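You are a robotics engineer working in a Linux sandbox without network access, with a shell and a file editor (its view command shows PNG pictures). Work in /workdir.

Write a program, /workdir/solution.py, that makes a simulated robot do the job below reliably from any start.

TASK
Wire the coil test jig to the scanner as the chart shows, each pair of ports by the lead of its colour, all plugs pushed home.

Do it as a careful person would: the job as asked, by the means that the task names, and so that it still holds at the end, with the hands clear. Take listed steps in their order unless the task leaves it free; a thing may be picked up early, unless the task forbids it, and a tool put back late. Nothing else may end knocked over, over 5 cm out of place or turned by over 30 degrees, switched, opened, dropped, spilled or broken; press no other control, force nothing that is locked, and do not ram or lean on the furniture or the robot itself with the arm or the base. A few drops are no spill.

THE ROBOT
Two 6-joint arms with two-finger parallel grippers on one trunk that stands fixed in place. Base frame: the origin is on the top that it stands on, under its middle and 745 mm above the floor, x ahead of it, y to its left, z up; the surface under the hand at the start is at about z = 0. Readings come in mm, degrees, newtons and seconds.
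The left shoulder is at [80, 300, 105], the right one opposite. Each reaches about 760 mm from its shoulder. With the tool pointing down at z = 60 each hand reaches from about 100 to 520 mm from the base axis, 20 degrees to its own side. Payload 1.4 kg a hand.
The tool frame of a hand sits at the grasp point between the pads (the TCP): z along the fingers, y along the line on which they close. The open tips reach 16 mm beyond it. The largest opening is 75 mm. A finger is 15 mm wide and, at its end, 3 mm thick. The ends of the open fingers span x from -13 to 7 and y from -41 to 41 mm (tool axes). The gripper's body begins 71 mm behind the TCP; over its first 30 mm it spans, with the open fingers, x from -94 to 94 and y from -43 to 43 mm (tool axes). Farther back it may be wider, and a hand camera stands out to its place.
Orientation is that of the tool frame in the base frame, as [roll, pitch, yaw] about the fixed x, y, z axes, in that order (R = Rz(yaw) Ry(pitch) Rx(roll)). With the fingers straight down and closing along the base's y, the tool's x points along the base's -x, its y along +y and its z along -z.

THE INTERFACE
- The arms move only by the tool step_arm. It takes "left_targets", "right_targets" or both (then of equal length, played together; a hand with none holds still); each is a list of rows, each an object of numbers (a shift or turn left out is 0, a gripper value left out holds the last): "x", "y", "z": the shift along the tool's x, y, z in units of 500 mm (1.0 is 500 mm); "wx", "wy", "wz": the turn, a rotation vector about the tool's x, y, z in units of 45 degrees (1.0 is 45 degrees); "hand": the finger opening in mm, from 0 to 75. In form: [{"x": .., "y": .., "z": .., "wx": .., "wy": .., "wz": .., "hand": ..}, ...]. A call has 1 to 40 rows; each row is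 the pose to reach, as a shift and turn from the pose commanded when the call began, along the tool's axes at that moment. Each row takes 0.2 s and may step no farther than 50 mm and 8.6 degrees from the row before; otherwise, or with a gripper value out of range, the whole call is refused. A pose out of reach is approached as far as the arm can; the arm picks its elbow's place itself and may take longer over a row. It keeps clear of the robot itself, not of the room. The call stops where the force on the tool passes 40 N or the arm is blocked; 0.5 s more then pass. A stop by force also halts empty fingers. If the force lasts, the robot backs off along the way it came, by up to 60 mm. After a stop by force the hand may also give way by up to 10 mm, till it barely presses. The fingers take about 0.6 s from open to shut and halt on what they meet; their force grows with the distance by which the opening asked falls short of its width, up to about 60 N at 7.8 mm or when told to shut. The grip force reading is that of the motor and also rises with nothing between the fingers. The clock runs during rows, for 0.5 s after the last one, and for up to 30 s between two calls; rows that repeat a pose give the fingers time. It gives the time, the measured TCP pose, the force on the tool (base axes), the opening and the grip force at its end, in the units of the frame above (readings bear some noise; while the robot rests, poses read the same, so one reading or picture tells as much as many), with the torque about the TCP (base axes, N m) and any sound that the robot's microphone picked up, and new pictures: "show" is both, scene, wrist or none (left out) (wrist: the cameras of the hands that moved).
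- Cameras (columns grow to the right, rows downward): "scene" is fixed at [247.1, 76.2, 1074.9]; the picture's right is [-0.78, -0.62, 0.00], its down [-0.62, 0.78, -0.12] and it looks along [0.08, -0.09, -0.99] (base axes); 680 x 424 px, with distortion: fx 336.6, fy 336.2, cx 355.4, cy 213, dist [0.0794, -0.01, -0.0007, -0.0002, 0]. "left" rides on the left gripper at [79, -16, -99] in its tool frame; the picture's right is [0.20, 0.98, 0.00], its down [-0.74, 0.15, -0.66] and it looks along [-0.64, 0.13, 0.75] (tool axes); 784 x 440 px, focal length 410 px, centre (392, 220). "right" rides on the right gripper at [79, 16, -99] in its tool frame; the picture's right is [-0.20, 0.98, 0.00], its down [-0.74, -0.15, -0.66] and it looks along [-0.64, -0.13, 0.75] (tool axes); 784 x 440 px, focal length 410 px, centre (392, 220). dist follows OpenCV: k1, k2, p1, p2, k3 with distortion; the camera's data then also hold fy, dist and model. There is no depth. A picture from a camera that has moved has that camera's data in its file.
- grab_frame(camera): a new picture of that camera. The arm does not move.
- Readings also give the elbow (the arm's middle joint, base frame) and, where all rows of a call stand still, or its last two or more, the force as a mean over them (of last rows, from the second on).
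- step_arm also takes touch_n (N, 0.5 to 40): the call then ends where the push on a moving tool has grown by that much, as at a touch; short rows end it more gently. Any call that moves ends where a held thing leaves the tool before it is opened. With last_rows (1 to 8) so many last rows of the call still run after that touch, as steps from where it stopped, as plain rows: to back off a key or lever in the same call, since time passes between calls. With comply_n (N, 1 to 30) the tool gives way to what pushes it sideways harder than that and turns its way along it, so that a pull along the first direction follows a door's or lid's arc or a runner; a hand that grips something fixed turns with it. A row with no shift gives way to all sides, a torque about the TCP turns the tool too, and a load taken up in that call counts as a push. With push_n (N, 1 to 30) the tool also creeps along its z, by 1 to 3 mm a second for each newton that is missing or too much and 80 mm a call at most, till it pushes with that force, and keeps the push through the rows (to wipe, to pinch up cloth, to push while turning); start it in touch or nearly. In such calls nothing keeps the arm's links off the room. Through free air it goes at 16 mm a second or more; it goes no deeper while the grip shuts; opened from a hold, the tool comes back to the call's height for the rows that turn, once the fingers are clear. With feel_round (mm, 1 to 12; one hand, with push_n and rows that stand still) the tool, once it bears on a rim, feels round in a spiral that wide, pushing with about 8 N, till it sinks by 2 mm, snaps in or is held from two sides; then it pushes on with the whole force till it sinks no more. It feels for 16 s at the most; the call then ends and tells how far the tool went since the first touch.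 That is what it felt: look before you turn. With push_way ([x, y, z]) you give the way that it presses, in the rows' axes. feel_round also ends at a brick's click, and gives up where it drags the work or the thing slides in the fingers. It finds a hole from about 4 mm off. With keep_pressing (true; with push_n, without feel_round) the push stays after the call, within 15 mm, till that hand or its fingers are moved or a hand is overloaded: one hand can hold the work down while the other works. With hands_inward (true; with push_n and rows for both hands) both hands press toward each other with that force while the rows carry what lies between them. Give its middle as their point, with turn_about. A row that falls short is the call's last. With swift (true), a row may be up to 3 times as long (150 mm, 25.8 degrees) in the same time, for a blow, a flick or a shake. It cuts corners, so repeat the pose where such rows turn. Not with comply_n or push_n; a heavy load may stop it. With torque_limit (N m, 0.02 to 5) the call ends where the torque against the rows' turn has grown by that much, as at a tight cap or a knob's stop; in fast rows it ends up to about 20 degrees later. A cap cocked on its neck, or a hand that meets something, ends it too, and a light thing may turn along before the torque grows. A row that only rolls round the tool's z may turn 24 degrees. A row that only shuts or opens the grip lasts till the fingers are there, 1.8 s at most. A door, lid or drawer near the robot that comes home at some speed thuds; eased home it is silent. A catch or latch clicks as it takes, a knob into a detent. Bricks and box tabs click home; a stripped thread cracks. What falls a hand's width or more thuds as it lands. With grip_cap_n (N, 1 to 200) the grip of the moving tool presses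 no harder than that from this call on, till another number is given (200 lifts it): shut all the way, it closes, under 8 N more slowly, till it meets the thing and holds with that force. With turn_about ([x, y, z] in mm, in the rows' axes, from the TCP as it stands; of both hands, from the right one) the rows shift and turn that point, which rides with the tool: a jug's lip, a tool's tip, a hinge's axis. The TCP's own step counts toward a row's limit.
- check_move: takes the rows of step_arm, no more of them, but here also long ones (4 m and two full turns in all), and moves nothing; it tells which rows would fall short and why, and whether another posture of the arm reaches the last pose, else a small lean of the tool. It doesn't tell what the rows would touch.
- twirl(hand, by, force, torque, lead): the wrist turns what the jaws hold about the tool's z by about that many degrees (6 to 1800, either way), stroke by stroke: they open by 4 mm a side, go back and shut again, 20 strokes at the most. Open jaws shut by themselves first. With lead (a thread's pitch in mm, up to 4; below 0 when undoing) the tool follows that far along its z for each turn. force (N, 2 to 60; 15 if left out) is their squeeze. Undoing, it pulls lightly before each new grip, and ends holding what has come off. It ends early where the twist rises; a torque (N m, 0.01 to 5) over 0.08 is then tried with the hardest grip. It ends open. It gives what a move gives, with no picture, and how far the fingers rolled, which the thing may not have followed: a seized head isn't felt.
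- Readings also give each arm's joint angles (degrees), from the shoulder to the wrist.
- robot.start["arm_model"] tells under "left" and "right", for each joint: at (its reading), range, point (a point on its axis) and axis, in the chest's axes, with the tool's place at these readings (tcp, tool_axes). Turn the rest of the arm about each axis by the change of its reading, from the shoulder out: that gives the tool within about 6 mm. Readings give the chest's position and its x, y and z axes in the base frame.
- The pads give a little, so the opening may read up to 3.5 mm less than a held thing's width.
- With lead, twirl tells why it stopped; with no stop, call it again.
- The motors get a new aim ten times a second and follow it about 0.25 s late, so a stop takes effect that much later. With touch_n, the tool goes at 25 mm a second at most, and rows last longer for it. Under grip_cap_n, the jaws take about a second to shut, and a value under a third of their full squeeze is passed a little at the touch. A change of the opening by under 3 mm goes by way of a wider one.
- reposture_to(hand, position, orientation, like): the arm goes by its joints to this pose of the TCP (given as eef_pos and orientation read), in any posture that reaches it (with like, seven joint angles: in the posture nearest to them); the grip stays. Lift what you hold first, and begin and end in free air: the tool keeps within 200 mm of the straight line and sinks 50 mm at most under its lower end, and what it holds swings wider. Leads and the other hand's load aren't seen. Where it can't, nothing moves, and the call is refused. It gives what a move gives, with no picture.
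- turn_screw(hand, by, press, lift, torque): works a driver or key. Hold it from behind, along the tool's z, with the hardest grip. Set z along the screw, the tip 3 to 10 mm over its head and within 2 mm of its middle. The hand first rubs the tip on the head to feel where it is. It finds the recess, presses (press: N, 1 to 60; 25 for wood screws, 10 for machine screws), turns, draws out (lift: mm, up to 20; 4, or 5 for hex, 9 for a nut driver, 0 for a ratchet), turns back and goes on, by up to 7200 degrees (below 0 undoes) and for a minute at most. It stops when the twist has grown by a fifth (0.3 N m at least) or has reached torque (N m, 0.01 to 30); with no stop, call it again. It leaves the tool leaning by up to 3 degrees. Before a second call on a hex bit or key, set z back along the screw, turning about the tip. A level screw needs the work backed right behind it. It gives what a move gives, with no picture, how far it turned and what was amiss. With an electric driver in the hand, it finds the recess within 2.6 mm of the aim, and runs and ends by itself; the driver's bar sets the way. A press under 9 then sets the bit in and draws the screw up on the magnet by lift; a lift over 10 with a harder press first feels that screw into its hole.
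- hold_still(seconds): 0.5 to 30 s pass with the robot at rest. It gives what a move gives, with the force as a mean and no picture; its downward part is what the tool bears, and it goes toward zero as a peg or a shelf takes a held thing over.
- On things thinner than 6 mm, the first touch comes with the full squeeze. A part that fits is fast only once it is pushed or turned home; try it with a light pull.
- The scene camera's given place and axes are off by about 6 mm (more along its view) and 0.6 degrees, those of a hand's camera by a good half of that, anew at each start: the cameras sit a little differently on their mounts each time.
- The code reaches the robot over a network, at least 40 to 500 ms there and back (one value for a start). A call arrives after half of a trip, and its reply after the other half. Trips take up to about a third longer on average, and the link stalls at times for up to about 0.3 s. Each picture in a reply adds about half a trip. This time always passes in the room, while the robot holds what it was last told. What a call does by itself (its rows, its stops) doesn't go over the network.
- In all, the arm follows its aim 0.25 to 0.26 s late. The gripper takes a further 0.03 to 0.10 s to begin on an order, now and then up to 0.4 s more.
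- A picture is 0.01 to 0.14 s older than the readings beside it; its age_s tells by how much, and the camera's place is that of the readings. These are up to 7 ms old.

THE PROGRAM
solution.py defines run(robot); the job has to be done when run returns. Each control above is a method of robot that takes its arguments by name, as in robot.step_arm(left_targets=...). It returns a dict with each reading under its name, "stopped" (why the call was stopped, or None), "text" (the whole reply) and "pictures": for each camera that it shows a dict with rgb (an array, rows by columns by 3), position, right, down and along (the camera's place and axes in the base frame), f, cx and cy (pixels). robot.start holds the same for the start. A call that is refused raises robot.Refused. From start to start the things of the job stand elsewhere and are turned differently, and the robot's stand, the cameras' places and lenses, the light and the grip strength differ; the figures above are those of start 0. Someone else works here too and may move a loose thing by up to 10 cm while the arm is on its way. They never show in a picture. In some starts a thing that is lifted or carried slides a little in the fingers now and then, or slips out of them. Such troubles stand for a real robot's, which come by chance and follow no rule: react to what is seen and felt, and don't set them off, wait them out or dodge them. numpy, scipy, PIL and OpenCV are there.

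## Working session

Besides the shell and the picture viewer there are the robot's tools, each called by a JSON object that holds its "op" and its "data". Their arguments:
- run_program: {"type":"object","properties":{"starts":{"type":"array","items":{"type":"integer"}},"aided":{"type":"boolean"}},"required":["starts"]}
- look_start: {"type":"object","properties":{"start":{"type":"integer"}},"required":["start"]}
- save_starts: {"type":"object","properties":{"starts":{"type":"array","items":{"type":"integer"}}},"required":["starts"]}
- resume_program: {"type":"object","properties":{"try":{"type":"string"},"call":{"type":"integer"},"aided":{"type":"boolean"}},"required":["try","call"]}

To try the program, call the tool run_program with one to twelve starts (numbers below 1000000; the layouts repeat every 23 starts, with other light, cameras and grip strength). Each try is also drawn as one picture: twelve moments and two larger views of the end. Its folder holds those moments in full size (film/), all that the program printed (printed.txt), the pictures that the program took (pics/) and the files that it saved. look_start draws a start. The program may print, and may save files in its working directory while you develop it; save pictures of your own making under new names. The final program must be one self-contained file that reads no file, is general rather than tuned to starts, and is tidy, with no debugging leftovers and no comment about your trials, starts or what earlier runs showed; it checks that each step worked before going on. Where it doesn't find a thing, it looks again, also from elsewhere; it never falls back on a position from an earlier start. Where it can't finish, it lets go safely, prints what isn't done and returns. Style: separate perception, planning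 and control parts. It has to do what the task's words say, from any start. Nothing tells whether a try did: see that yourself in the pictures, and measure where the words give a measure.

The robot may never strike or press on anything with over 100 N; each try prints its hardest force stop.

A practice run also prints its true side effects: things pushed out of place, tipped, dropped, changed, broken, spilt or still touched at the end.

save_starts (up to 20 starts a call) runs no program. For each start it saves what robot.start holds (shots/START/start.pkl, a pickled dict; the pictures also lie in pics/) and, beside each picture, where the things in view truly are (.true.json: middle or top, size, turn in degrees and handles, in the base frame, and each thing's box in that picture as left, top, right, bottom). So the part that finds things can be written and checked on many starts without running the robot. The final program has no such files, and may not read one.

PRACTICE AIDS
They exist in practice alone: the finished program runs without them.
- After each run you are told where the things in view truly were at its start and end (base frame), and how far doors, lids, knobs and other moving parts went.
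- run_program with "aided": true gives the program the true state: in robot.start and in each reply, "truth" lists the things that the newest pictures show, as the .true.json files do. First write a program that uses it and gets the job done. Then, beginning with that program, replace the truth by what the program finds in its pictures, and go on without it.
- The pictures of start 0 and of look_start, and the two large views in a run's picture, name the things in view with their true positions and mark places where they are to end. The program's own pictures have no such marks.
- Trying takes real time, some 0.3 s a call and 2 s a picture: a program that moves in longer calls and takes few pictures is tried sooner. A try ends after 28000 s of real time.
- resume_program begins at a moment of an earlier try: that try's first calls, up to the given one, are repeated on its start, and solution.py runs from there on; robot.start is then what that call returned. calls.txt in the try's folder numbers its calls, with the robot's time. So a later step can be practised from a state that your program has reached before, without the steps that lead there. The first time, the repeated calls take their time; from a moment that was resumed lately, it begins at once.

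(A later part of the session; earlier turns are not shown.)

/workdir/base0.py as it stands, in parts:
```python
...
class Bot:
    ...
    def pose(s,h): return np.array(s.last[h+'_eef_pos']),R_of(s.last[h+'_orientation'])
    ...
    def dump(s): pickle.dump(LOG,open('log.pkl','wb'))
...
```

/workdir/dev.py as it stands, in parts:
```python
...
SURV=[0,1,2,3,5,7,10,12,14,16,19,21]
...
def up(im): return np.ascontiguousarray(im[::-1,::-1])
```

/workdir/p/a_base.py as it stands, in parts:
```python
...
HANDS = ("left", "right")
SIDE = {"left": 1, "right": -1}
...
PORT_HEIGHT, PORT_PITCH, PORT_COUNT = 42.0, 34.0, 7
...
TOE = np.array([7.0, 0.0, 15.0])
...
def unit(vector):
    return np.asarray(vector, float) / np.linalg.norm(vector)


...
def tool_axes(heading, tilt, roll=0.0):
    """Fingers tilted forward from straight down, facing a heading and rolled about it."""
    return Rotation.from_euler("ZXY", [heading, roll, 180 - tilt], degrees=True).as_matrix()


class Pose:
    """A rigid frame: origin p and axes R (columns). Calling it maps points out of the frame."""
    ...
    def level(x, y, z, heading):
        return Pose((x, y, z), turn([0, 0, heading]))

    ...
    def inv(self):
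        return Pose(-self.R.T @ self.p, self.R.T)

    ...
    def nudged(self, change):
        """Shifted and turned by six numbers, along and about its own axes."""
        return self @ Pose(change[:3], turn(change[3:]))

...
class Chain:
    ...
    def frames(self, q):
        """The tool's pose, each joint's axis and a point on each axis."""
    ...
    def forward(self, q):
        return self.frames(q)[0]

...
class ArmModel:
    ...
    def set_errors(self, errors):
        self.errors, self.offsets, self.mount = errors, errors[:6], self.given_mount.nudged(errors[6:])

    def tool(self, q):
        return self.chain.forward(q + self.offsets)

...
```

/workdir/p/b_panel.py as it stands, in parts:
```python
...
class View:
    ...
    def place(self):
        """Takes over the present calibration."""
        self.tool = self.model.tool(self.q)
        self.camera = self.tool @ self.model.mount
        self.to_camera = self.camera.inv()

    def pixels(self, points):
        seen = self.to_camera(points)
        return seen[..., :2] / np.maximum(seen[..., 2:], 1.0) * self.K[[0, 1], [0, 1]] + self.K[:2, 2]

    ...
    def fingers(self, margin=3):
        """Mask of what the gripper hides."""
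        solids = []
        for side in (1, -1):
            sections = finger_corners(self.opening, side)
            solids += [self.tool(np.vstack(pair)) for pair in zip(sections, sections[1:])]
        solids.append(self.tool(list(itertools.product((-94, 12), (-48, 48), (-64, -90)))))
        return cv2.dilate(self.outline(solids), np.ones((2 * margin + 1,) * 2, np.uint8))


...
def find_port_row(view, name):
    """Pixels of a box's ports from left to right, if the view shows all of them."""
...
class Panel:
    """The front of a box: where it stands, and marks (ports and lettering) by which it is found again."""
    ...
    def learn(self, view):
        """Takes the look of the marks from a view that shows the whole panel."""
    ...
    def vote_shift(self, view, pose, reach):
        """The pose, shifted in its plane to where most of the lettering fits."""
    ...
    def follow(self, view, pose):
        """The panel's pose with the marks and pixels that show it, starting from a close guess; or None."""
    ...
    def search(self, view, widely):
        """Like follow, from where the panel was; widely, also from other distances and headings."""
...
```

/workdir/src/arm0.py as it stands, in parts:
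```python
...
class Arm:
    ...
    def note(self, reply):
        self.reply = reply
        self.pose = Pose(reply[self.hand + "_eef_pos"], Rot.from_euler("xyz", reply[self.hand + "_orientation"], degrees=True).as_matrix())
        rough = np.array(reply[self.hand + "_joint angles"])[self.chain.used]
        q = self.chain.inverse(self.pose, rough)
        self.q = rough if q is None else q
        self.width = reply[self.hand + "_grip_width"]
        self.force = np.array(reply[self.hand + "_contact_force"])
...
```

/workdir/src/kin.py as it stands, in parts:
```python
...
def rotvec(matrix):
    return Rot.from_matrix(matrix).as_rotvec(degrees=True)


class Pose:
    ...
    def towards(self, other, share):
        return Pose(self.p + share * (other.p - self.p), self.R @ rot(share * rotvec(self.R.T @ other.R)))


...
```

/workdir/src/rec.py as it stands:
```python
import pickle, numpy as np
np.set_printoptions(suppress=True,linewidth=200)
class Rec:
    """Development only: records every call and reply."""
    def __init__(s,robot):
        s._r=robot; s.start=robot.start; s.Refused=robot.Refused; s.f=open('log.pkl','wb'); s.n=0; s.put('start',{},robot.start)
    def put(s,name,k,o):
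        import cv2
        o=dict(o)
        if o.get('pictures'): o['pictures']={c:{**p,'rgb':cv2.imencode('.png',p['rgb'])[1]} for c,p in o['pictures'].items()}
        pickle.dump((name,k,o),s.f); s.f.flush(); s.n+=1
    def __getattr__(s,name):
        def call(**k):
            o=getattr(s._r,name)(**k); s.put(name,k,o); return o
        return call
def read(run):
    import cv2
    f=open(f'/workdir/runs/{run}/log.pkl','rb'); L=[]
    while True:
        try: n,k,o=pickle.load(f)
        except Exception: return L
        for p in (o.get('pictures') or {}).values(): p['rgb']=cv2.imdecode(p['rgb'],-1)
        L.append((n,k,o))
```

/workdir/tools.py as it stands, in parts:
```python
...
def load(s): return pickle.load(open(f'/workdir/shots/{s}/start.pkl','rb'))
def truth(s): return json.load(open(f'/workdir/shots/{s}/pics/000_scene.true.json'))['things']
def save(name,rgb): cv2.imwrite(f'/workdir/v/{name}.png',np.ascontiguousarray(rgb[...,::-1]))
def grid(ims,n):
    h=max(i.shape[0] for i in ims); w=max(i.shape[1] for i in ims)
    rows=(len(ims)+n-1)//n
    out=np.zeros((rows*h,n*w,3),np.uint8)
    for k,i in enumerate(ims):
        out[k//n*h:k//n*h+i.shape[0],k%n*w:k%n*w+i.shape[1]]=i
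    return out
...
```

View /workdir/v/a.png

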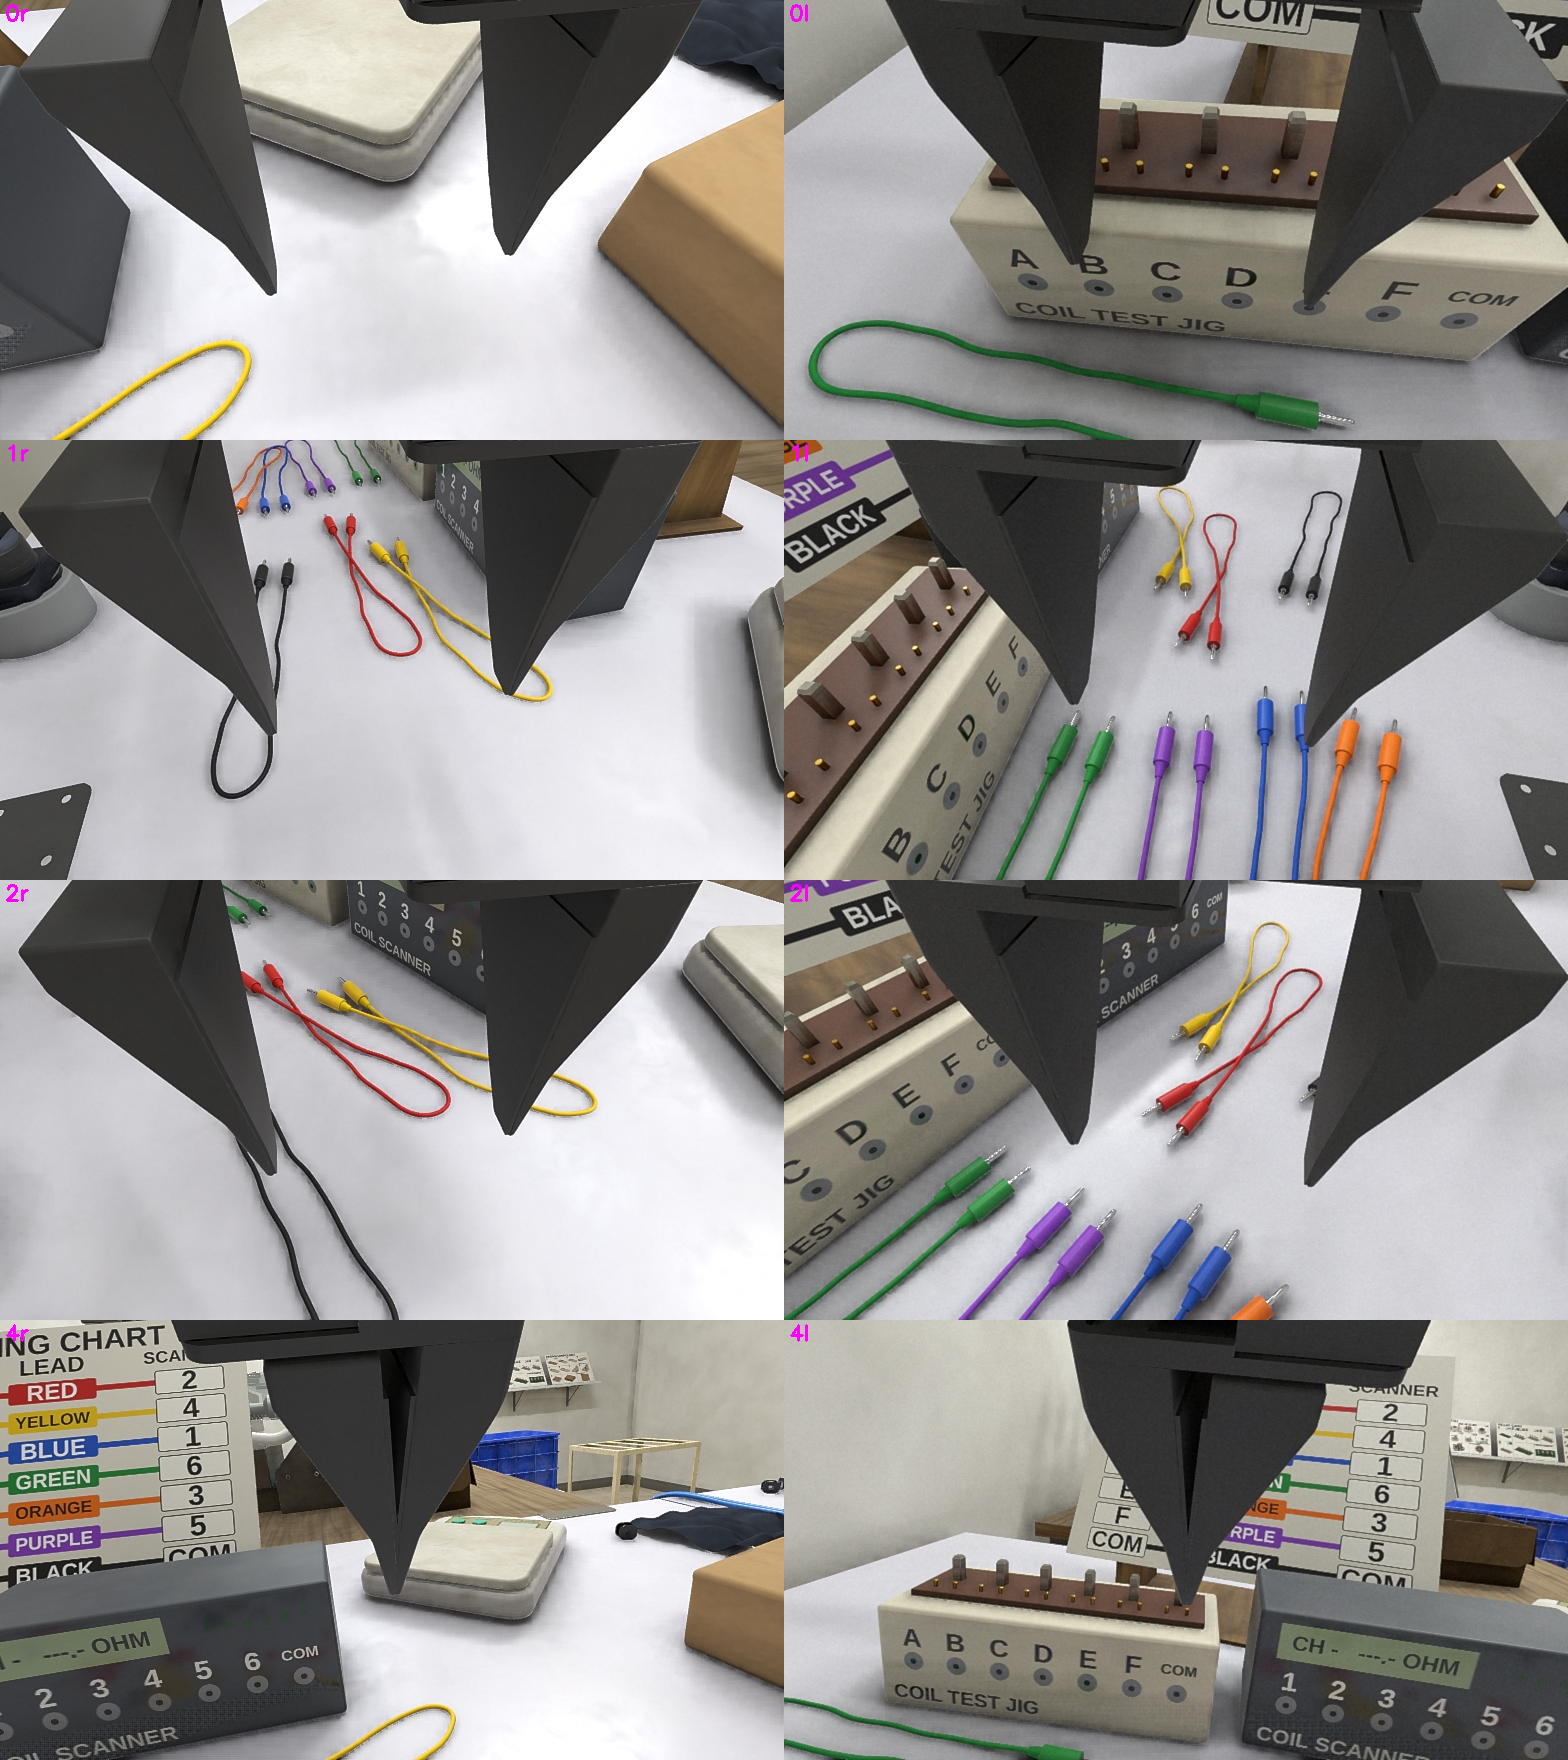

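```bash
cd /workdir; python - <<'E'
import re
s=open('p/b_panel.py').read()
s=s.replace("list(itertools.product((-94, 12), (-48, 48), (-64, -90)))","list(itertools.product((-94, 0), (-45, 45), (-70, -90)))")
s+='''

def find_toes(views):
    """The fingertips' places in the tool frame and their pixels, from views with the same opening."""
    view = views[0]
    dark = np.max([each.grey / np.percentile(each.grey, 90) for each in views], axis=0) < 0.6
    v, u = np.nonzero(cv2.morphologyEx(dark.astype(np.uint8), cv2.MORPH_OPEN, np.ones((2, 2), np.uint8), anchor=(0, 0)))
    spots = np.c_[u, v] - 0.5
    toes = []
    for y in {-view.opening / 2 - 1.5, view.opening / 2 + 1.5} if view.opening > 20 else {0.0}:
        toe = TOE + [0, y, 0]
        expected, root = view.pixels(view.tool([toe, toe - [5, 0, 10]]))
        near = spots[np.linalg.norm(spots - expected, axis=1) < 32]
        if len(near) > 30:
            reach = near @ unit(expected - root)
            toes.append((view, toe, near[reach > reach.max() - 2].mean(axis=0)))
    return toes


def calibrate(models, panels, sightings, toes):
    """Adjusts joint offsets, camera mounts and panel poses to all sightings; gives the typical miss in pixels."""
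    spread = np.array([2.5] * 6 + [3.0] * 3 + [0.5] * 3)
    views = list({id(item[0]): item[0] for item in sightings + toes}.values())

    def misses(x):
        for model, errors in zip(models, x[:12 * len(models)].reshape(-1, 12)):
            model.set_errors(errors)
        for panel, (px, py, heading) in zip(panels, x[12 * len(models):].reshape(-1, 3)):
            panel.pose = Pose.level(px, py, PORT_HEIGHT, heading)
        for view in views:
            view.place()
        return [view.pixels(panel.pose(points)) - pixels for view, panel, points, pixels in sightings]

    def costs(x):
        marks = [miss.ravel() * 1.5 / np.sqrt(len(miss)) for miss in misses(x)]
        tips = [view.pixels(view.tool(toe)) - pixel for view, toe, pixel in toes]
        return np.concatenate(marks + tips + [model.errors / spread for model in models])

    start = np.concatenate([model.errors for model in models] + [[*panel.pose.p[:2], panel.pose.heading] for panel in panels])
    best = least_squares(costs, start, loss="soft_l1", f_scale=1.5, max_nfev=30, diff_step=None).x
    return np.array([np.linalg.norm(miss, axis=1).mean() for miss in misses(best)])
'''
open('p/b_panel.py','w').write(s)
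E
cat > t2.py <<'E'
from dev import *
from b_panel import *
import time,pickle
out={}
for s in SURV:
    V,M,L=views(f'015_start{s}'); t=time.time()
    panels={}; S=[]
    for n in ('jig','scanner'):
        for k in [(4,'left'),(4,'right')]+list(V):
            row=find_port_row(V[k],n)
            if row is not None:
                P=Panel(n,V[k],row); P.learn(V[k]); f=P.follow(V[k],P.pose); panels[n]=P; S.append((V[k],P,*f[1:])); break
    toes=[]
    for h in HANDS:
        toes+=find_toes([V[i,h] for i in (0,1,2)])+find_toes([V[i,h] for i in range(3,10)])
    for rnd in range(2):
        m=calibrate(list(M.values()),list(panels.values()),S,toes)
        S=[];K=[]
        for k,v in V.items():
            v.place()
            for P in panels.values():
                f=P.search(v,False) or (rnd==0 and P.follow(v,P.vote_shift(v,P.pose,50)))
                if f: S.append((v,P,*f[1:])); K.append(f'{k[0]}{k[1][0]}{P.name[0]}{len(f[1])}')
    m=calibrate(list(M.values()),list(panels.values()),S,toes)
    print(s,round(time.time()-t,1),[len(P.marks) for P in panels.values()],' '.join(f'{k}:{x:.1f}' for k,x in zip(K,m)))
    print('   ',[(P.pose.p[:2],round(P.pose.heading,1)) for P in panels.values()],[t['centre'] for t in truth(s) if 'scanner' in t['name']],'toe',np.array([v.pixels(v.tool(a))-b for v,a,b in toes]).ravel().round(1))
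    print('   ',M['left'].errors,M['right'].errors)
    out[s]=({h:M[h].errors for h in HANDS},{n:P.pose for n,P in panels.items()})
pickle.dump(out,open('cal.pkl','wb'))
E
python t2.py
```

```text
0 5.0 [22, 22] 0rs17:4.0 0lj7:2.3 1rj11:3.4 1rs7:1.7 2rj15:4.5 2rs8:5.4 2ls5:5.3 3rs8:0.9 3lj14:0.9 4rj6:2.3 4rs22:3.1 4lj22:2.0 5rj21:3.5 5rs22:1.7 5lj21:2.8 5ls18:3.7 6rs21:4.4 6lj10:1.9 7rs18:3.9 7lj7:10.0
    [(array([435.59,  77.56]), np.float64(1.8)), (array([ 452.54, -203.07]), np.float64(0.6))] [[497.0, -210.0, 58.0]] toe [  2.9   2.4  -0.5  -3.3   0.8  -0.5  -6.9 -12.4 -16.3  -2.8  18.7   2. ]
    [-1.58  0.22 -0.68 -0.04 -0.9  -0.96 -1.01  4.8  -1.18  0.43  0.76  1.12] [-0.12  0.47  1.06 -3.48 -0.79  2.57  2.1   3.4  -6.43 -0.2   0.09 -2.05]
1 4.4 [22, 22] 0rs18:1.5 0lj10:1.7 1rs11:2.0 1lj5:2.4 2rj11:0.7 2rs7:2.3 2lj8:1.1 2ls10:1.0 3lj15:1.1 4rj6:0.6 4rs22:1.0 4lj22:1.0 5rj19:1.0 5rs22:1.2 5lj21:0.9 5ls22:0.9 6rs22:1.5 6lj14:0.9 7rs22:1.3 7lj11:2.0
    [(array([418.89,  79.6 ]), np.float64(-3.4)), (array([ 432.59, -209.92]), np.float64(-0.2))] [[497.0, -210.0, 58.0]] toe [ 0.4  0.   0.1 -0.6 -0.5  0.2  0.4 -0.6 -1.1  0.   0.3  0. ]
    [-0.38 -0.37  0.82  1.09 -1.04 -2.2  -1.98 -3.83 -0.41 -0.25 -0.05 -0.13] [-0.45 -0.41  1.12  1.63 -1.43 -1.04 -0.23 -0.95  5.32  0.15  0.08  0.09]
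2 4.4 [22, 22] 0rs17:1.5 0lj9:2.6 1rs9:2.5 1lj8:1.6 2rj15:1.3 2rs7:2.0 2lj8:2.0 3lj15:1.6 4rs22:1.1 4lj22:1.8 5rs21:1.4 5lj20:1.3 6rs21:1.6 6lj11:2.9 7rs21:1.2 7lj10:2.9
    [(array([416.53,  75.67]), np.float64(1.8)), (array([ 432.49, -210.01]), np.float64(-0.0))] [[497.0, -210.0, 58.0]] toe [ 0.8 -0.6 -0.8 -0.5 -0.2 -0.1  3.2 -1.6 -0.1  0.1 -7.3  2. ]
    [-2.   -0.26  0.87  1.32 -2.63  3.56  0.15  2.76 -6.66  0.08  0.13 -0.02] [-1.19  0.08  0.66  1.81 -2.14  1.68 -0.29  1.12  1.1  -0.25  0.47  0.47]
3 4.3 [21, 22] 0rs12:2.3 0lj11:0.8 2lj9:0.9 2ls12:1.1 3rs9:1.9 3lj9:1.4 4rs22:1.7 4lj21:0.6 5rj21:0.7 5rs22:1.1 5lj21:1.1 5ls20:1.3 6rs18:2.1 6lj18:1.1 7rs17:2.0 7lj16:1.8
    [(array([440.46, 114.95]), np.float64(-0.8)), (array([ 436.28, -168.99]), np.float64(-1.1))] [[498.0, -160.0, 58.0]] toe [15.2 21.6 -0.5 -1.2 -0.3 -0.9  0.8 -0.7 -1.3 -0.2  0.1  0.3]
    [ 0.66 -0.35  0.4  -0.11 -0.02  0.34  2.39  1.61 -7.13 -0.28  0.33 -0.51] [-1.43 -0.58  1.31  1.3   0.34 -2.17 -1.48  2.02  1.34 -0.2   0.46  0.27]
5 4.4 [21, 22] 0rs8:2.1 0lj11:1.8 1lj13:3.0 1ls18:2.7 2rs8:0.9 2lj13:1.3 2ls17:1.5 3rs16:1.4 3ls8:1.6 4rs22:1.6 4lj21:0.6 4ls8:1.8 5rj19:0.7 5rs22:1.1 5lj21:1.9 5ls20:1.4 6rs12:1.8 6lj21:1.4 7rs12:1.9 7lj20:1.1
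    [(array([457.44, 163.81]), np.float64(-4.2)), (array([ 435.46, -118.39]), np.float64(-1.3))] [[497.0, -110.0, 58.0]] toe [ 1.8 17.2 11.1 14.1 -4.  -5.5  0.5 -0.5 -0.3 -0.1  0.3  0.2]
    [ 0.18  0.36 -0.27  0.5  -2.03  0.47  3.66  1.2   0.9   0.02 -0.26  0.4 ] [-1.18 -1.48  2.49  0.93  0.14 -1.69  0.19 -1.29 -1.19 -0.59 -0.07  0.36]
7 4.4 [21, 22] 0rs20:1.5 0lj10:0.8 1rs13:2.3 2rj14:1.4 2rs11:1.5 2ls11:1.1 3rj10:1.4 3lj14:1.2 4rj16:0.5 4rs22:0.6 4lj21:0.7 5rj19:2.8 5rs22:0.7 5lj21:0.6 5ls22:0.8 6rs22:1.1 6lj18:0.9 7rs21:1.3 7lj15:1.6
    [(array([457.29,  76.47]), np.float64(-0.9)), (array([ 443.95, -204.05]), np.float64(0.9))] [[497.0, -210.0, 58.0]] toe [ 0.5 -0.2 -0.2 -0.5 -0.1 -0.1 -0.7 -1.5 -3.5 -0.3  9.4 10.5]
    [-1.39  0.26  0.01  1.26 -1.42 -0.09  0.61 -2.71 -5.47 -0.17  0.13  0.04] [-0.05  0.01  0.18 -0.6  -2.41 -3.54  1.73 -2.3  -6.47 -0.12 -0.06 -0.46]
10 4.3 [21, 19] 0rs7:1.4 0lj14:5.3 1lj10:3.1 1ls15:1.3 2rj11:1.2 2rs7:0.8 2lj13:4.0 2ls19:1.8 3rs13:0.6 3ls5:0.9 4rs19:0.9 4lj21:2.8 5rj15:1.3 5rs19:0.7 5lj20:2.6 5ls19:0.7 6rs11:0.7 6lj20:3.0 7rs8:1.5 7lj18:3.8
    [(array([444.88, 166.96]), np.float64(1.5)), (array([ 455.68, -120.07]), np.float64(-1.2))] [[497.0, -110.0, 58.0]] toe [ 1.   0.3  0.3 -1.1  0.3  0.   0.6 -0.6 -1.  -0.1  0.  -0.2]
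    [ 0.73  0.48 -1.37 -3.17 -0.71  4.53  2.73 -0.23 -2.05  0.76  0.17  0.35] [-1.62  0.08 -0.51 -1.41  0.07  0.2  -2.99 -3.97  2.88 -0.3  -0.16 -0.03]
12 4.5 [21, 22] 0lj18:2.8 1rs9:1.4 1lj12:1.7 1ls7:2.1 2rs16:0.8 2lj9:2.4 2ls12:1.3 3rs16:1.7 3lj11:1.8 3ls19:2.6 4rs13:0.9 4lj21:1.2 4ls22:1.4 5rj6:1.0 5rs20:0.9 5lj13:1.2 5ls22:2.3 6rs5:1.0 6lj21:1.1 6ls6:1.8 7lj21:3.1
    [(array([425.69, 269.75]), np.float64(0.8)), (array([449.41, -17.52]), np.float64(-0.9))] [[497.0, -10.0, 58.0]] toe [ 1.6  0.4  0.8 -3.   0.6 -0.9 -0.  -0.1 -0.2  0.2  0.1  0.5]
    [  0.04   0.33  -0.58  -1.79  -2.24  -0.57   3.15   0.42 -11.28   0.04  -0.2    0.4 ] [-1.09  0.67 -1.02  0.01  0.63 -1.81 -0.84  2.94  4.68  0.55 -0.13 -0.21]
14 3.2 [21] 0lj18:2.5 1lj13:1.4 2lj10:0.7 3lj9:1.6 4lj21:1.0 5rj10:0.3 5lj16:1.1 6lj21:1.1 7lj21:1.8
    [(array([424.93, 281.  ]), np.float64(5.5))] [[497.0, -10.0, 58.0]] toe [ 2.2  0.5 -0.7 -1.2  0.5  0.4 -0.1 -0.  -0.4 -0.3  0.5  0.3]
    [-0.49  0.6  -0.71  0.26  1.09 -0.53  5.44  1.15 -1.99 -0.59  0.07  0.21] [-0.41  0.2   0.02  0.5  -0.47  0.82  0.88 -1.96  2.12  0.08  0.03 -0.12]
16 4.8 [23, 19] 0rs7:3.4 0lj13:4.1 1rs7:3.1 1lj14:3.0 2rj16:3.6 2rs9:2.4 2lj13:2.9 2ls7:2.5 3rs14:1.9 3ls7:2.4 4rs19:1.8 4lj23:3.0 4ls10:1.2 5rj16:4.8 5rs19:2.8 5lj21:3.5 5ls18:8.9 6rs12:2.0 6lj21:3.2 7rs8:1.9 7lj21:2.0
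    [(array([444.73, 188.48]), np.float64(4.2)), (array([450.93, -96.07]), np.float64(2.0))] [[497.0, -110.0, 58.0]] toe [ 1.3  0.9  0.7 -2.2  0.3 -0.2 -2.7 -3.6  0.1 43.8 -3.1 -0.9]
    [-2.09 -1.27  2.67 -0.88 -0.58 -4.18  1.19 -0.32 -6.69  0.12 -0.07  0.38] [ 2.74 -0.4   0.48 -4.05  2.08  1.53  2.41 -1.91 -1.89  0.7  -0.63 -1.17]
19 4.5 [21, 19] 0lj14:3.6 1lj11:2.2 2rs7:0.7 2lj12:2.1 2ls5:1.5 3rs15:1.1 3ls6:1.3 4rs19:2.1 4lj21:1.8 4ls10:0.6 5rj13:1.1 5rs19:1.3 5lj21:2.0 5ls19:1.5 6rs9:2.9 6lj21:2.5 7rs8:2.6 7lj20:1.8
    [(array([422.38, 166.56]), np.float64(2.0)), (array([ 432.74, -110.79]), np.float64(-0.7))] [[497.0, -110.0, 58.0]] toe [ 0.1 -0.2  0.2  0.1 -0.4  0.3  0.6 -0.4 -1.1  0.   0.2 -0. ]
    [-0.28 -0.41  1.06  1.48 -1.32 -4.05  1.38  2.06 -2.46 -0.66  0.04  0.05] [ 0.27 -0.65  1.89  1.47  2.8   4.61  0.76  3.13 -0.61 -0.49  0.22  0.2 ]
21 4.6 [21, 22] 0rs17:1.5 0lj7:4.5 1rs10:1.1 2rj13:1.3 2rs9:1.5 3rs6:1.1 3lj13:1.8 4rj7:2.1 4rs22:1.2 4lj21:2.4 5rj16:2.0 5rs22:0.6 5lj21:1.9 5ls22:0.9 6rs21:0.7 6lj15:2.3 7rs20:2.1 7lj16:2.6
    [(array([436.25,  91.84]), np.float64(7.6)), (array([ 437.67, -193.99]), np.float64(2.0))] [[498.0, -210.0, 58.0]] toe [-0.4  0.3  1.3 -0.6  0.3  0.2 -0.3 -1.4 -1.8  0.1  0.8 -0.3]
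    [-1.67 -2.56  4.66  1.03  1.28 -0.24  2.48 -2.05 -2.9  -0.73  0.09 -0.06] [ 2.01 -0.26  0.64 -0.09 -0.32  1.06 -0.95 -4.19  1.92 -0.31 -0.16  0.09]
```

```bash
cd /workdir; cat > t3.py <<'E'
from dev import *
from b_panel import *
import time,pickle
cal=pickle.load(open('cal.pkl','rb')); D={}
ims=[]
for s in SURV:
    V,M,L=views(f'015_start{s}')
    panels={}
    for h in HANDS: M[h].set_errors(cal[s][0][h])
    for v in V.values(): v.place()
    for n in cal[s][1]:
        for k in [(4,'left'),(4,'right')]+list(V):
            row=find_port_row(V[k],n)
            if row is not None:
                P=Panel(n,V[k],row); P.learn(V[k]); P.pose=cal[s][1][n]; panels[n]=P; break
    S=[]
    for k,v in V.items():
        for P in panels.values():
            f=P.search(v,False)
            if f and len(f[1])>=7: S.append(dict(k=k,q=v.q,dq=v.q-V[max(k[0]-1,0),k[1]].q,K=v.K,name=P.name,pts=f[1],pix=f[2]))
    D[s]=(S,M,cal[s][1])
    if s in (0,3,5,16):
      for h in HANDS:
        for ids in ((0,1,2),range(3,10)):
            vs=[V[i,h] for i in ids]
            b=np.max([e.grey/np.percentile(e.grey,90) for e in vs],axis=0); im=cv2.cvtColor(np.clip(b*200,0,255).astype(np.uint8),cv2.COLOR_GRAY2RGB)
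            for v,a,p in find_toes(vs): cv2.circle(im,tuple(np.round(p).astype(int)),3,(255,0,0),1)
            ims.append(up(im)[200:340,200:600])
pickle.dump(D,open('sight.pkl','wb')); save('a',grid(ims,4))
E
python t3.py
```

```text
(no output)
```

View /workdir/v/a.png

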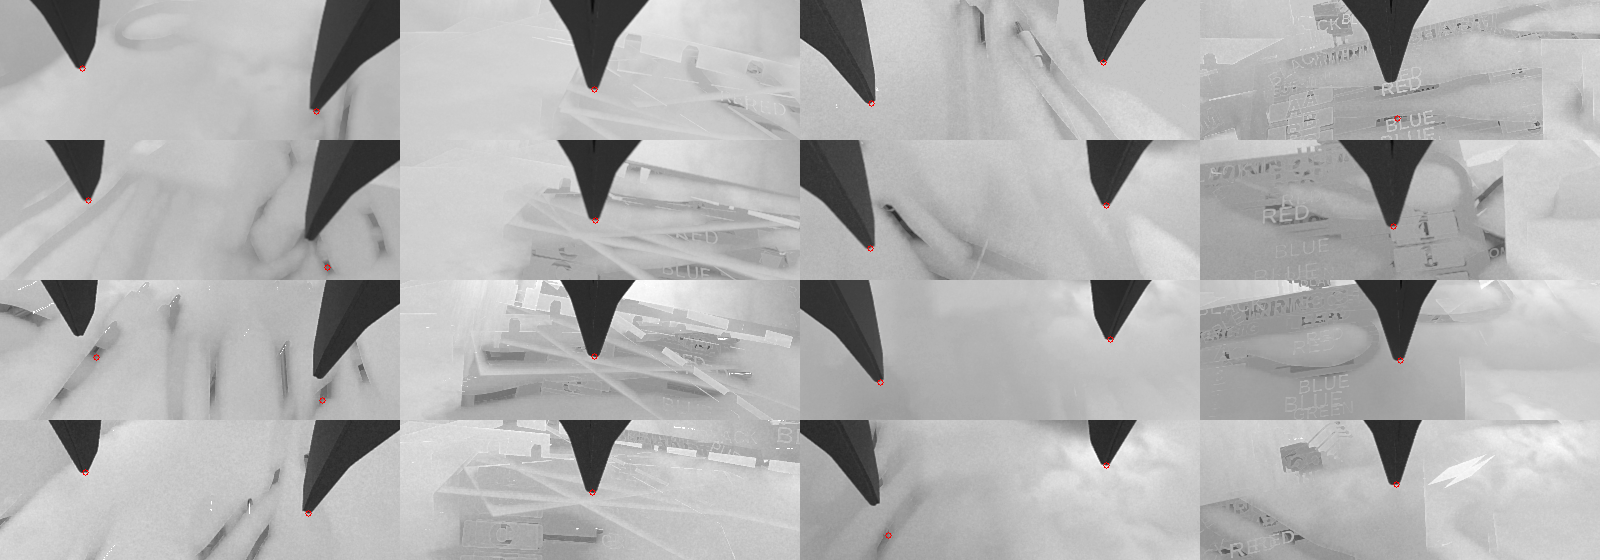

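```bash
cd /workdir; python - <<'E'
s=open('p/b_panel.py').read()
a=s.index('def find_toes'); b=s.index('def calibrate')
s=s[:a]+'''def find_toes(views):
    """The fingertips' places in the tool frame and their pixels, from views with the same opening."""
    view = views[0]
    brightest = np.max([each.rgb.max(axis=2) / np.percentile(each.grey, 90) for each in views], axis=0)
    parts = cv2.connectedComponents((brightest < 0.5).astype(np.uint8), connectivity=4)[1]
    toes = []
    for y in (-view.opening / 2 - 1.5, view.opening / 2 + 1.5) if view.opening > 20 else (0.0,):
        toe = TOE + [0, y, 0]
        expected, root = view.pixels(view.tool([toe, toe + [-14, 0.1 * y, -26]]))
        finger = parts[int(root[1]), int(root[0])]
        spots = np.argwhere(parts == finger)[:, ::-1]
        near = spots[np.linalg.norm(spots - expected, axis=1) < 32]
        if finger and len(near) > 30:
            reach = near @ unit(expected - root)
            toes.append((view, toe, near[reach > reach.max() - 2].mean(axis=0)))
    return toes


'''+s[b:]
open('p/b_panel.py','w').write(s)
E
sed -i 's/    D\[s\]=(S,M,cal\[s\]\[1\])/    T=[(h,a,p,v.K) for h in HANDS for ids in ((0,1,2),range(3,10)) for v,a,p in find_toes([V[i,h] for i in ids])]; D[s]=(S,M,cal[s][1],T)/' t3.py; python t3.py
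cat > t4.py <<'E'
from dev import *
import pickle
D=pickle.load(open('sight.pkl','rb'))
def proj(cam,K,P):
    s=cam.inv()(P); return s[:,:2]/s[:,2:]*K[0,0]+K[:2,2]
def grav(ch,q):
    t,ax,pt=ch.frames(q)
    ms=[(1.5,(pt[1]+pt[2])/2,2),(0.4,pt[2],2),(0.6,(pt[2]+pt[3])/2,3),(0.4,pt[3],3),(0.4,pt[4],4),(0.4,pt[5],5),(0.7,t([10,0,-90]),6)]
    return np.array([sum(m*9.81e-3*np.cross(p-pt[j],[0,0,-1])@ax[j] for m,p,n in ms if n>j) for j in range(6)])
def fit(s,mode,fix=True,show=False):
    S,M,P,T=D[s]; tc=[t['centre'] for t in truth(s) if 'scanner' in t['name']][0]
    for o in S:
        o['g']=grav(M[o['k'][1]].chain,o['q'])
    N=12+6*4
    sp=np.r_[[2.5]*6,[3]*3,[.5]*3,np.array([.01,.2,.2,1,1,1])*('g' in mode)+1e-4,[.3*('b' in mode)+1e-4]*6,[2*('s' in mode)+1e-4]*6,np.array([3,3,3,.5,.5,.01])*('p' in mode)+1e-4]
    act=np.nonzero(sp>2e-4)[0]; n=len(act)
    def res(x,raw=False):
        E={}
        for i,h in enumerate(HANDS): e=np.zeros(N); e[act]=x[i*n:(i+1)*n]; E[h]=e
        mt={h:M[h].given_mount.nudged(E[h][6:12]) for h in HANDS}
        B={h:Pose((60,300*SIDE[h],0)).nudged(E[h][30:36])@Pose((-60,-300*SIDE[h],0)) for h in HANDS}
        pp={'jig':Pose.level(*x[2*n:2*n+2],42,x[2*n+2]),'scanner':Pose.level(*x[2*n+3:2*n+5],42,x[2*n+5])}
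        out=[]
        for o in S:
            h=o['k'][1]; e=E[h]; ch=M[h].chain
            q=o['q']+e[:6]+e[12:18]*o['g']-e[18:24]*np.clip(o['dq']/1,-1,1)+e[24:30]*np.radians(o['q']-ch.at)
            r=proj(B[h]@ch.forward(q)@mt[h],o['K'],pp[o['name']](o['pts']))-o['pix']
            out.append(r if raw else r.ravel()*3/np.sqrt(len(r)))
        toe=[proj(mt[h],K,a[None])[0]-p for h,a,p,K in T]
        if raw: return out,toe,E
        return np.concatenate(out+toe+[E[h][act]/sp[act] for h in HANDS]+[(x[2*n+3:]-[tc[0]-52.5,tc[1],0])/([.5,.5,.3] if fix else 100)])
    x0=np.r_[np.r_[M['left'].errors,np.zeros(24)][act],np.r_[M['right'].errors,np.zeros(24)][act],P['jig'].p[:2],P['jig'].heading,tc[0]-52.5,tc[1],0]
    x=least_squares(res,x0,loss='soft_l1',f_scale=3,max_nfev=15).x
    r,toe,E=res(x,True)
    print(s,mode,fix,'px %.2f'%np.mean([np.linalg.norm(a,axis=1).mean() for a in r]),'toe %.1f'%np.abs(toe).max(),'jig',x[2*n:2*n+3].round(1),'sc',(x[2*n+3:]-[tc[0]-52.5,tc[1],0]).round(1))
    if show:
        for h in HANDS: print('    ',E[h][act])
if __name__=='__main__':
  for s in (0,2,10,16):
    fit(s,'',False)
    for mode in ('','g','b','s','p'): fit(s,mode)
    fit(s,'gb',show=True)
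E
time python t4.py
```

```text
0  False px 3.08 toe 15.5 jig [436.1  75.1   1.9] sc [7.2 2.  0.3]
0  True px 3.10 toe 13.3 jig [435.3  73.5   1.7] sc [5.6 0.2 0.2]
0 g True px 2.05 toe 5.9 jig [445.9  74.8   0.7] sc [14.9  0.2  0. ]
0 b True px 0.67 toe 2.2 jig [431.3  70.    0.8] sc [1.8 0.9 0.5]
0 s True px 1.69 toe 4.6 jig [435.2  70.7  -0.3] sc [ 1.6 -0.1  0. ]
0 p True px 2.89 toe 15.2 jig [433.8  76.6   1.8] sc [ 2.3  0.3 -0. ]
0 gb True px 0.59 toe 0.8 jig [432.9  70.1   0.3] sc [0.9 0.2 0.1]
     [ 0.07  1.48 -1.81  1.48  0.14 -0.43  0.68  0.64  0.86 -0.84  0.16 -0.12  0.   -0.1  -0.02 -0.12  1.3   0.41  0.18 -0.2  -0.2   0.25  0.83  0.56]
     [-0.35 -0.54  0.19 -0.51 -1.14  0.6   0.88 -1.09 -0.89 -0.44 -1.46 -0.35  0.    0.04 -0.07 -0.1   0.01  0.31 -0.09 -0.01 -0.22 -0.25  0.7   0.73]
2  False px 1.51 toe 2.7 jig [413.9  71.9   0.8] sc [-10.2  -0.5  -0.5]
2  True px 1.51 toe 3.2 jig [414.4  72.5   0.9] sc [-9.2  0.1 -0.5]
2 g True px 1.01 toe 1.9 jig [419.8  72.2   0.5] sc [-3.8 -0.4 -0.4]
2 b True px 0.70 toe 3.6 jig [413.6  72.    0.7] sc [-10.   -0.5  -0.1]
2 s True px 0.85 toe 1.9 jig [416.3  72.5   0.5] sc [-7.1  0.  -0.1]
2 p True px 1.42 toe 2.5 jig [421.4  71.4   1.2] sc [-0.3  0.1  0. ]
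2 gb True px 0.52 toe 2.3 jig [417.4  72.9   0.5] sc [-6.4 -0.  -0.2]
     [-1.32  0.74  0.53  1.93 -2.14  4.05  0.32  1.79 -4.84  0.13 -0.18 -0.18  0.   -0.07 -0.17  0.54  0.51  0.5   0.    0.06  0.1   0.23  0.08  0.16]
     [-0.94  2.23 -1.66  3.43 -1.66  2.57 -0.31  0.55  4.14 -0.06  0.68  0.4  -0.   -0.11 -0.06  0.18 -0.19  0.98  0.02  0.09  0.16  0.25  0.13  0.09]
10  False px 1.14 toe 2.6 jig [442.8 169.6   1.5] sc [10.8 -8.4 -0.9]
10  True px 1.18 toe 2.0 jig [441.5 171.8   1.5] sc [10.2 -5.8 -0.6]
10 g True px 1.04 toe 1.6 jig [442.6 172.6   1.7] sc [12.1 -4.8 -0.4]
10 b True px 0.62 toe 1.7 jig [440.1 172.    1.5] sc [ 8.5 -4.5 -0.5]
10 s True px 0.82 toe 2.2 jig [435.5 176.2   1.8] sc [ 5.8 -1.3  0.1]
10 p True px 2.38 toe 3.7 jig [441.6 168.1   0.9] sc [ 4.1 -2.6 -0.3]
10 gb True px 0.51 toe 1.1 jig [437.6 175.5   2. ] sc [ 8.2 -1.7 -0. ]
     [-0.39 -2.02 -0.3  -3.29 -0.77  3.82  2.92 -1.18 -1.69  0.6  -0.04 -0.14  0.    0.19  0.1   0.32  0.22 -0.18 -0.06 -0.09 -0.13  0.06  0.25  0.28]
     [-0.04  0.27 -1.68 -0.66  0.5   0.76 -3.74 -5.07  4.3  -0.42 -0.05  0.22 -0.    0.01  0.06  0.21  0.45  0.44  0.1  -0.1  -0.01  0.08  0.3   0.2 ]
16  False px 2.65 toe 11.8 jig [445.6 188.8   4.4] sc [ 6.4 15.1  1.9]
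16  True px 2.72 toe 8.9 jig [445.5 185.6   4.2] sc [ 5.  11.2  1.7]
16 g True px 1.86 toe 5.1 jig [457.7 179.6   3.6] sc [12.2  3.5  1.2]
16 b True px 0.91 toe 2.6 jig [446.3 182.3   4.8] sc [4.2 7.1 1.8]
16 s True px 1.34 toe 2.5 jig [449.3 176.1   3.1] sc [0.7 0.4 0.8]
16 p True px 3.21 toe 4.7 jig [444.1 185.2   4.3] sc [1.4 3.1 0.3]
16 gb True px 0.89 toe 1.5 jig [446.5 178.3   4. ] sc [0.9 3.1 0.9]
     [-0.75 -1.83  1.   -0.32 -1.12 -4.05 -3.09 -1.28 -4.47  0.15  1.41  0.59  0.   -0.05  0.25 -0.41 -0.53  2.47 -0.05 -0.14 -0.28 -0.34  0.21  0.87]
     [ 1.86 -2.19  2.92 -3.21  2.36  0.61  0.77 -3.61 -1.39  0.35 -0.83  0.2  -0.    0.12 -0.27  0.15 -0.74  0.57 -0.1   0.06 -0.08  0.    0.49  0.81]
real	0m23.785s
user	0m45.308s
sys	0m0.102s
```

```bash
cd /workdir; cat > solution.py <<'E'
import sys,time; sys.path.insert(0,'/workdir/src')
from arm0 import *
from rec import Rec
def both(robot,A,ways,opening=0):
    rows={}
    n=[max(int(np.ceil(max(np.linalg.norm(b.p-a.p)/45,np.linalg.norm(rotvec(a.R.T@b.R))/8,1))) for h in ways for a,b in [(([A[h].command]+ways[h])[k],ways[h][k])]) for k in range(len(ways['left']))]
    for h,w in ways.items():
        a=A[h]; out=[]; last=a.command
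        for g,m in zip(w,n):
            for i in list(range(1,m+1))+[m,m]:
                s=a.command.inv()@last.towards(g,i/m)
                out.append(dict(zip(("x","y","z","wx","wy","wz","hand"),np.r_[s.p/500,rotvec(s.R)/45,opening].tolist())))
            last=g
        rows[h+'_targets']=out; a.command=last
    r=robot.step_arm(**rows,show='wrist')
    for h in ways: A[h].note(r)
def run(robot):
    robot=Rec(robot)
    A={h:Arm(robot,h) for h in HANDS}
    for p in ((290,160,190,0,35),(330,120,110,0,42)):
        x,y,z,yaw,tilt=p
        both(robot,A,{h:[Pose((x,s*y-50*(s<0),z),tool_axes(s*yaw,tilt))] for h,s in zip(HANDS,(1,-1))})
    q0={h:A[h].q.copy() for h in HANDS}
    for j in range(6):
        for s in (1,-1):
            both(robot,A,{h:[A[h].chain.forward(q0[h]+np.eye(6)[j]*s*4),A[h].chain.forward(q0[h])] for h in HANDS})
    for j in (4,5):
        for d in (2,4,8,16,12,8,4,0,-4,-8,-16,-8,0):
            both(robot,A,{h:[A[h].chain.forward(q0[h]+np.eye(6)[j]*d)] for h in HANDS})
E
echo ok
```

```text
ok
```

{"op": "run_program", "data": {"starts": [0,16,2,10], "aided": true}}

```text
start 0: the program ran to its end; ended at 73 s after 40 calls; force stops 0; side effects: none; picture: runs/016_start0/film.png
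truly, at the start (base frame, mm): coil scanner middle [497.0, -210.0, 58.0], turned -90.0 degrees; red lead middle [299.0, -227.0, 2.0]; red plug middle [309.0, -82.0, 6.0], turned 156.0 degrees; red plug middle [336.0, -91.0, 6.0], turned -12.0 degrees; yellow lead middle [354.0, -313.0, 4.0]; yellow plug middle [357.0, -171.0, 6.0], turned -174.0 degrees; yellow plug middle [384.0, -173.0, 6.0], turned -15.0 degrees; blue lead middle [217.0, 216.0, 2.0]; blue plug middle [204.0, 73.0, 6.0], turned -7.0 degrees; blue plug middle [176.0, 79.0, 6.0], turned -12.0 degrees; green lead middle [397.0, 124.0, 2.0]; green plug middle [402.0, -20.0, 6.0], turned -176.0 degrees; green plug middle [374.0, -18.0, 6.0], turned -7.0 degrees; orange lead middle [247.0, 220.0, 4.0]; orange plug middle [274.0, 74.0, 6.0], turned -174.0 degrees; orange plug middle [233.0, 80.0, 6.0], turned -172.0 degrees
truly, at the end (base frame, mm): coil scanner middle [497.0, -210.0, 58.0], turned -90.0 degrees; red lead middle [299.0, -227.0, 2.0]; red plug middle [309.0, -82.0, 6.0], turned 156.0 degrees; red plug middle [336.0, -91.0, 6.0], turned -12.0 degrees; yellow lead middle [354.0, -313.0, 4.0]; yellow plug middle [357.0, -171.0, 6.0], turned -174.0 degrees; yellow plug middle [384.0, -173.0, 6.0], turned -15.0 degrees; blue lead middle [217.0, 216.0, 2.0]; blue plug middle [204.0, 73.0, 6.0], turned -7.0 degrees; blue plug middle [176.0, 79.0, 6.0], turned -12.0 degrees; green lead middle [397.0, 124.0, 2.0]; green plug middle [402.0, -20.0, 6.0], turned -176.0 degrees; green plug middle [374.0, -18.0, 6.0], turned -7.0 degrees; orange lead middle [247.0, 220.0, 4.0]; orange plug middle [233.0, 80.0, 6.0], turned -172.0 degrees; purple lead middle [282.0, 55.0, 2.0]

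start 16: the program ran to its end; ended at 68 s after 40 calls; force stops 0; side effects: none; picture: runs/016_start16/film.png
truly, at the start (base frame, mm): coil scanner middle [497.0, -110.0, 58.0], turned -90.0 degrees; red lead middle [234.0, -104.0, 2.0]; red plug middle [280.0, 32.0, 6.0], turned 145.0 degrees; red plug middle [305.0, 20.0, 6.0], turned -19.0 degrees; yellow lead middle [404.0, -305.0, 2.0]; yellow plug middle [390.0, -163.0, 6.0], turned 15.0 degrees; yellow plug middle [418.0, -162.0, 6.0], turned 177.0 degrees; blue lead middle [224.0, 176.0, 2.0]; blue plug middle [202.0, 34.0, 6.0], turned -46.0 degrees; blue plug middle [178.0, 49.0, 6.0], turned -35.0 degrees; green lead middle [380.0, 233.0, 2.0]; green plug middle [395.0, 90.0, 6.0], turned -170.0 degrees; green plug middle [367.0, 89.0, 6.0], turned -3.0 degrees; orange lead middle [259.0, 370.0, 2.0]; orange plug middle [284.0, 229.0, 6.0], turned -176.0 degrees; orange plug middle [256.0, 227.0, 6.0], turned 0.0 degrees
truly, at the end (base frame, mm): coil scanner middle [497.0, -110.0, 58.0], turned -90.0 degrees; red lead middle [234.0, -104.0, 2.0]; red plug middle [280.0, 32.0, 6.0], turned 145.0 degrees; red plug middle [305.0, 20.0, 6.0], turned -19.0 degrees; yellow lead middle [404.0, -305.0, 2.0]; yellow plug middle [390.0, -163.0, 6.0], turned 15.0 degrees; yellow plug middle [418.0, -162.0, 6.0], turned 177.0 degrees; blue lead middle [224.0, 176.0, 2.0]; blue plug middle [202.0, 34.0, 6.0], turned -46.0 degrees; blue plug middle [178.0, 49.0, 6.0], turned -35.0 degrees; green lead middle [380.0, 233.0, 2.0]; green plug middle [395.0, 90.0, 6.0], turned -170.0 degrees; green plug middle [367.0, 89.0, 6.0], turned -3.0 degrees; orange lead middle [259.0,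 370.0, 2.0]; purple lead middle [400.0, 306.0, 3.0]; purple plug middle [409.0, 163.0, 6.0], turned 179.0 degrees

start 2: the program ran to its end; ended at 61 s after 40 calls; force stops 0; side effects: none; picture: runs/016_start2/film.png
truly, at the start (base frame, mm): coil scanner middle [497.0, -210.0, 58.0], turned -90.0 degrees; red lead middle [300.0, -239.0, 2.0]; red plug middle [253.0, -103.0, 6.0], turned -178.0 degrees; red plug middle [280.0, -97.0, 6.0], turned 18.0 degrees; yellow lead middle [378.0, -219.0, 2.0]; yellow plug middle [332.0, -83.0, 6.0], turned 28.0 degrees; yellow plug middle [360.0, -77.0, 6.0], turned -171.0 degrees; blue lead middle [181.0, 128.0, 4.0]; blue plug middle [156.0, -14.0, 6.0], turned -15.0 degrees; blue plug middle [129.0, -4.0, 6.0], turned -17.0 degrees; green lead middle [391.0, 191.0, 4.0]; green plug middle [411.0, 48.0, 6.0], turned -176.0 degrees; green plug middle [379.0, 50.0, 6.0], turned -3.0 degrees; orange lead middle [230.0, 127.0, 2.0]; orange plug middle [257.0, -11.0, 6.0], turned -175.0 degrees; orange plug middle [229.0, -20.0, 6.0], turned 2.0 degrees
truly, at the end (base frame, mm): coil scanner middle [497.0, -210.0, 58.0], turned -90.0 degrees; red lead middle [300.0, -239.0, 2.0]; red plug middle [253.0, -103.0, 6.0], turned -178.0 degrees; red plug middle [280.0, -97.0, 6.0], turned 18.0 degrees; yellow lead middle [378.0, -219.0, 2.0]; yellow plug middle [332.0, -83.0, 6.0], turned 28.0 degrees; yellow plug middle [360.0, -77.0, 6.0], turned -171.0 degrees; blue lead middle [181.0, 128.0, 4.0]; blue plug middle [156.0, -14.0, 6.0], turned -15.0 degrees; blue plug middle [129.0, -4.0, 6.0], turned -17.0 degrees; green lead middle [391.0, 191.0, 4.0]; green plug middle [411.0, 48.0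, 6.0], turned -176.0 degrees; green plug middle [379.0, 50.0, 6.0], turned -3.0 degrees; orange lead middle [230.0, 127.0, 2.0]; orange plug middle [257.0, -11.0, 6.0], turned -175.0 degrees; orange plug middle [229.0, -20.0, 6.0], turned 2.0 degrees

start 10: the program ran to its end; ended at 88 s after 40 calls; force stops 0; side effects: none; picture: runs/016_start10/film.png
truly, at the start (base frame, mm): coil scanner middle [497.0, -110.0, 58.0], turned -90.0 degrees; red lead middle [353.0, -171.0, 2.0]; red plug middle [342.0, -28.0, 6.0], turned 160.0 degrees; red plug middle [370.0, -29.0, 6.0], turned 5.0 degrees; yellow lead middle [371.0, -359.0, 3.0]; yellow plug middle [362.0, -215.0, 6.0], turned -159.0 degrees; yellow plug middle [389.0, -216.0, 6.0], turned 177.0 degrees; blue lead middle [275.0, 176.0, 10.0]; blue plug middle [297.0, 39.0, 6.0], turned -175.0 degrees; blue plug middle [263.0, 33.0, 6.0], turned 168.0 degrees; green lead middle [357.0, 196.0, 2.0]; green plug middle [373.0, 50.0, 6.0], turned -173.0 degrees; green plug middle [353.0, 57.0, 6.0], turned -148.0 degrees; orange lead middle [144.0, 225.0, 2.0]; orange plug middle [176.0, 85.0, 6.0], turned -158.0 degrees; orange plug middle [148.0, 82.0, 6.0], turned 4.0 degrees
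truly, at the end (base frame, mm): coil scanner middle [497.0, -110.0, 58.0], turned -90.0 degrees; red lead middle [353.0, -171.0, 2.0]; red plug middle [342.0, -28.0, 6.0], turned 160.0 degrees; red plug middle [370.0, -29.0, 6.0], turned 5.0 degrees; yellow lead middle [371.0, -359.0, 3.0]; yellow plug middle [362.0, -215.0, 6.0], turned -159.0 degrees; yellow plug middle [389.0, -216.0, 6.0], turned 177.0 degrees; blue lead middle [275.0, 176.0, 10.0]; blue plug middle [297.0, 39.0, 6.0], turned -175.0 degrees; blue plug middle [263.0, 33.0, 6.0], turned 168.0 degrees; green lead middle [357.0, 196.0, 2.0]; green plug middle [373.0, 50.0, 6.0], turned -173.0 degrees; green plug middle [353.0, 57.0, 6.0], turned -148.0 degrees; orange lead middle [144.0, 225.0, 2.0]; orange plug middle [176.0, 85.0, 6.0], turned -158.0 degrees; orange plug middle [148.0, 82.0, 6.0], turned 4.0 degrees
```

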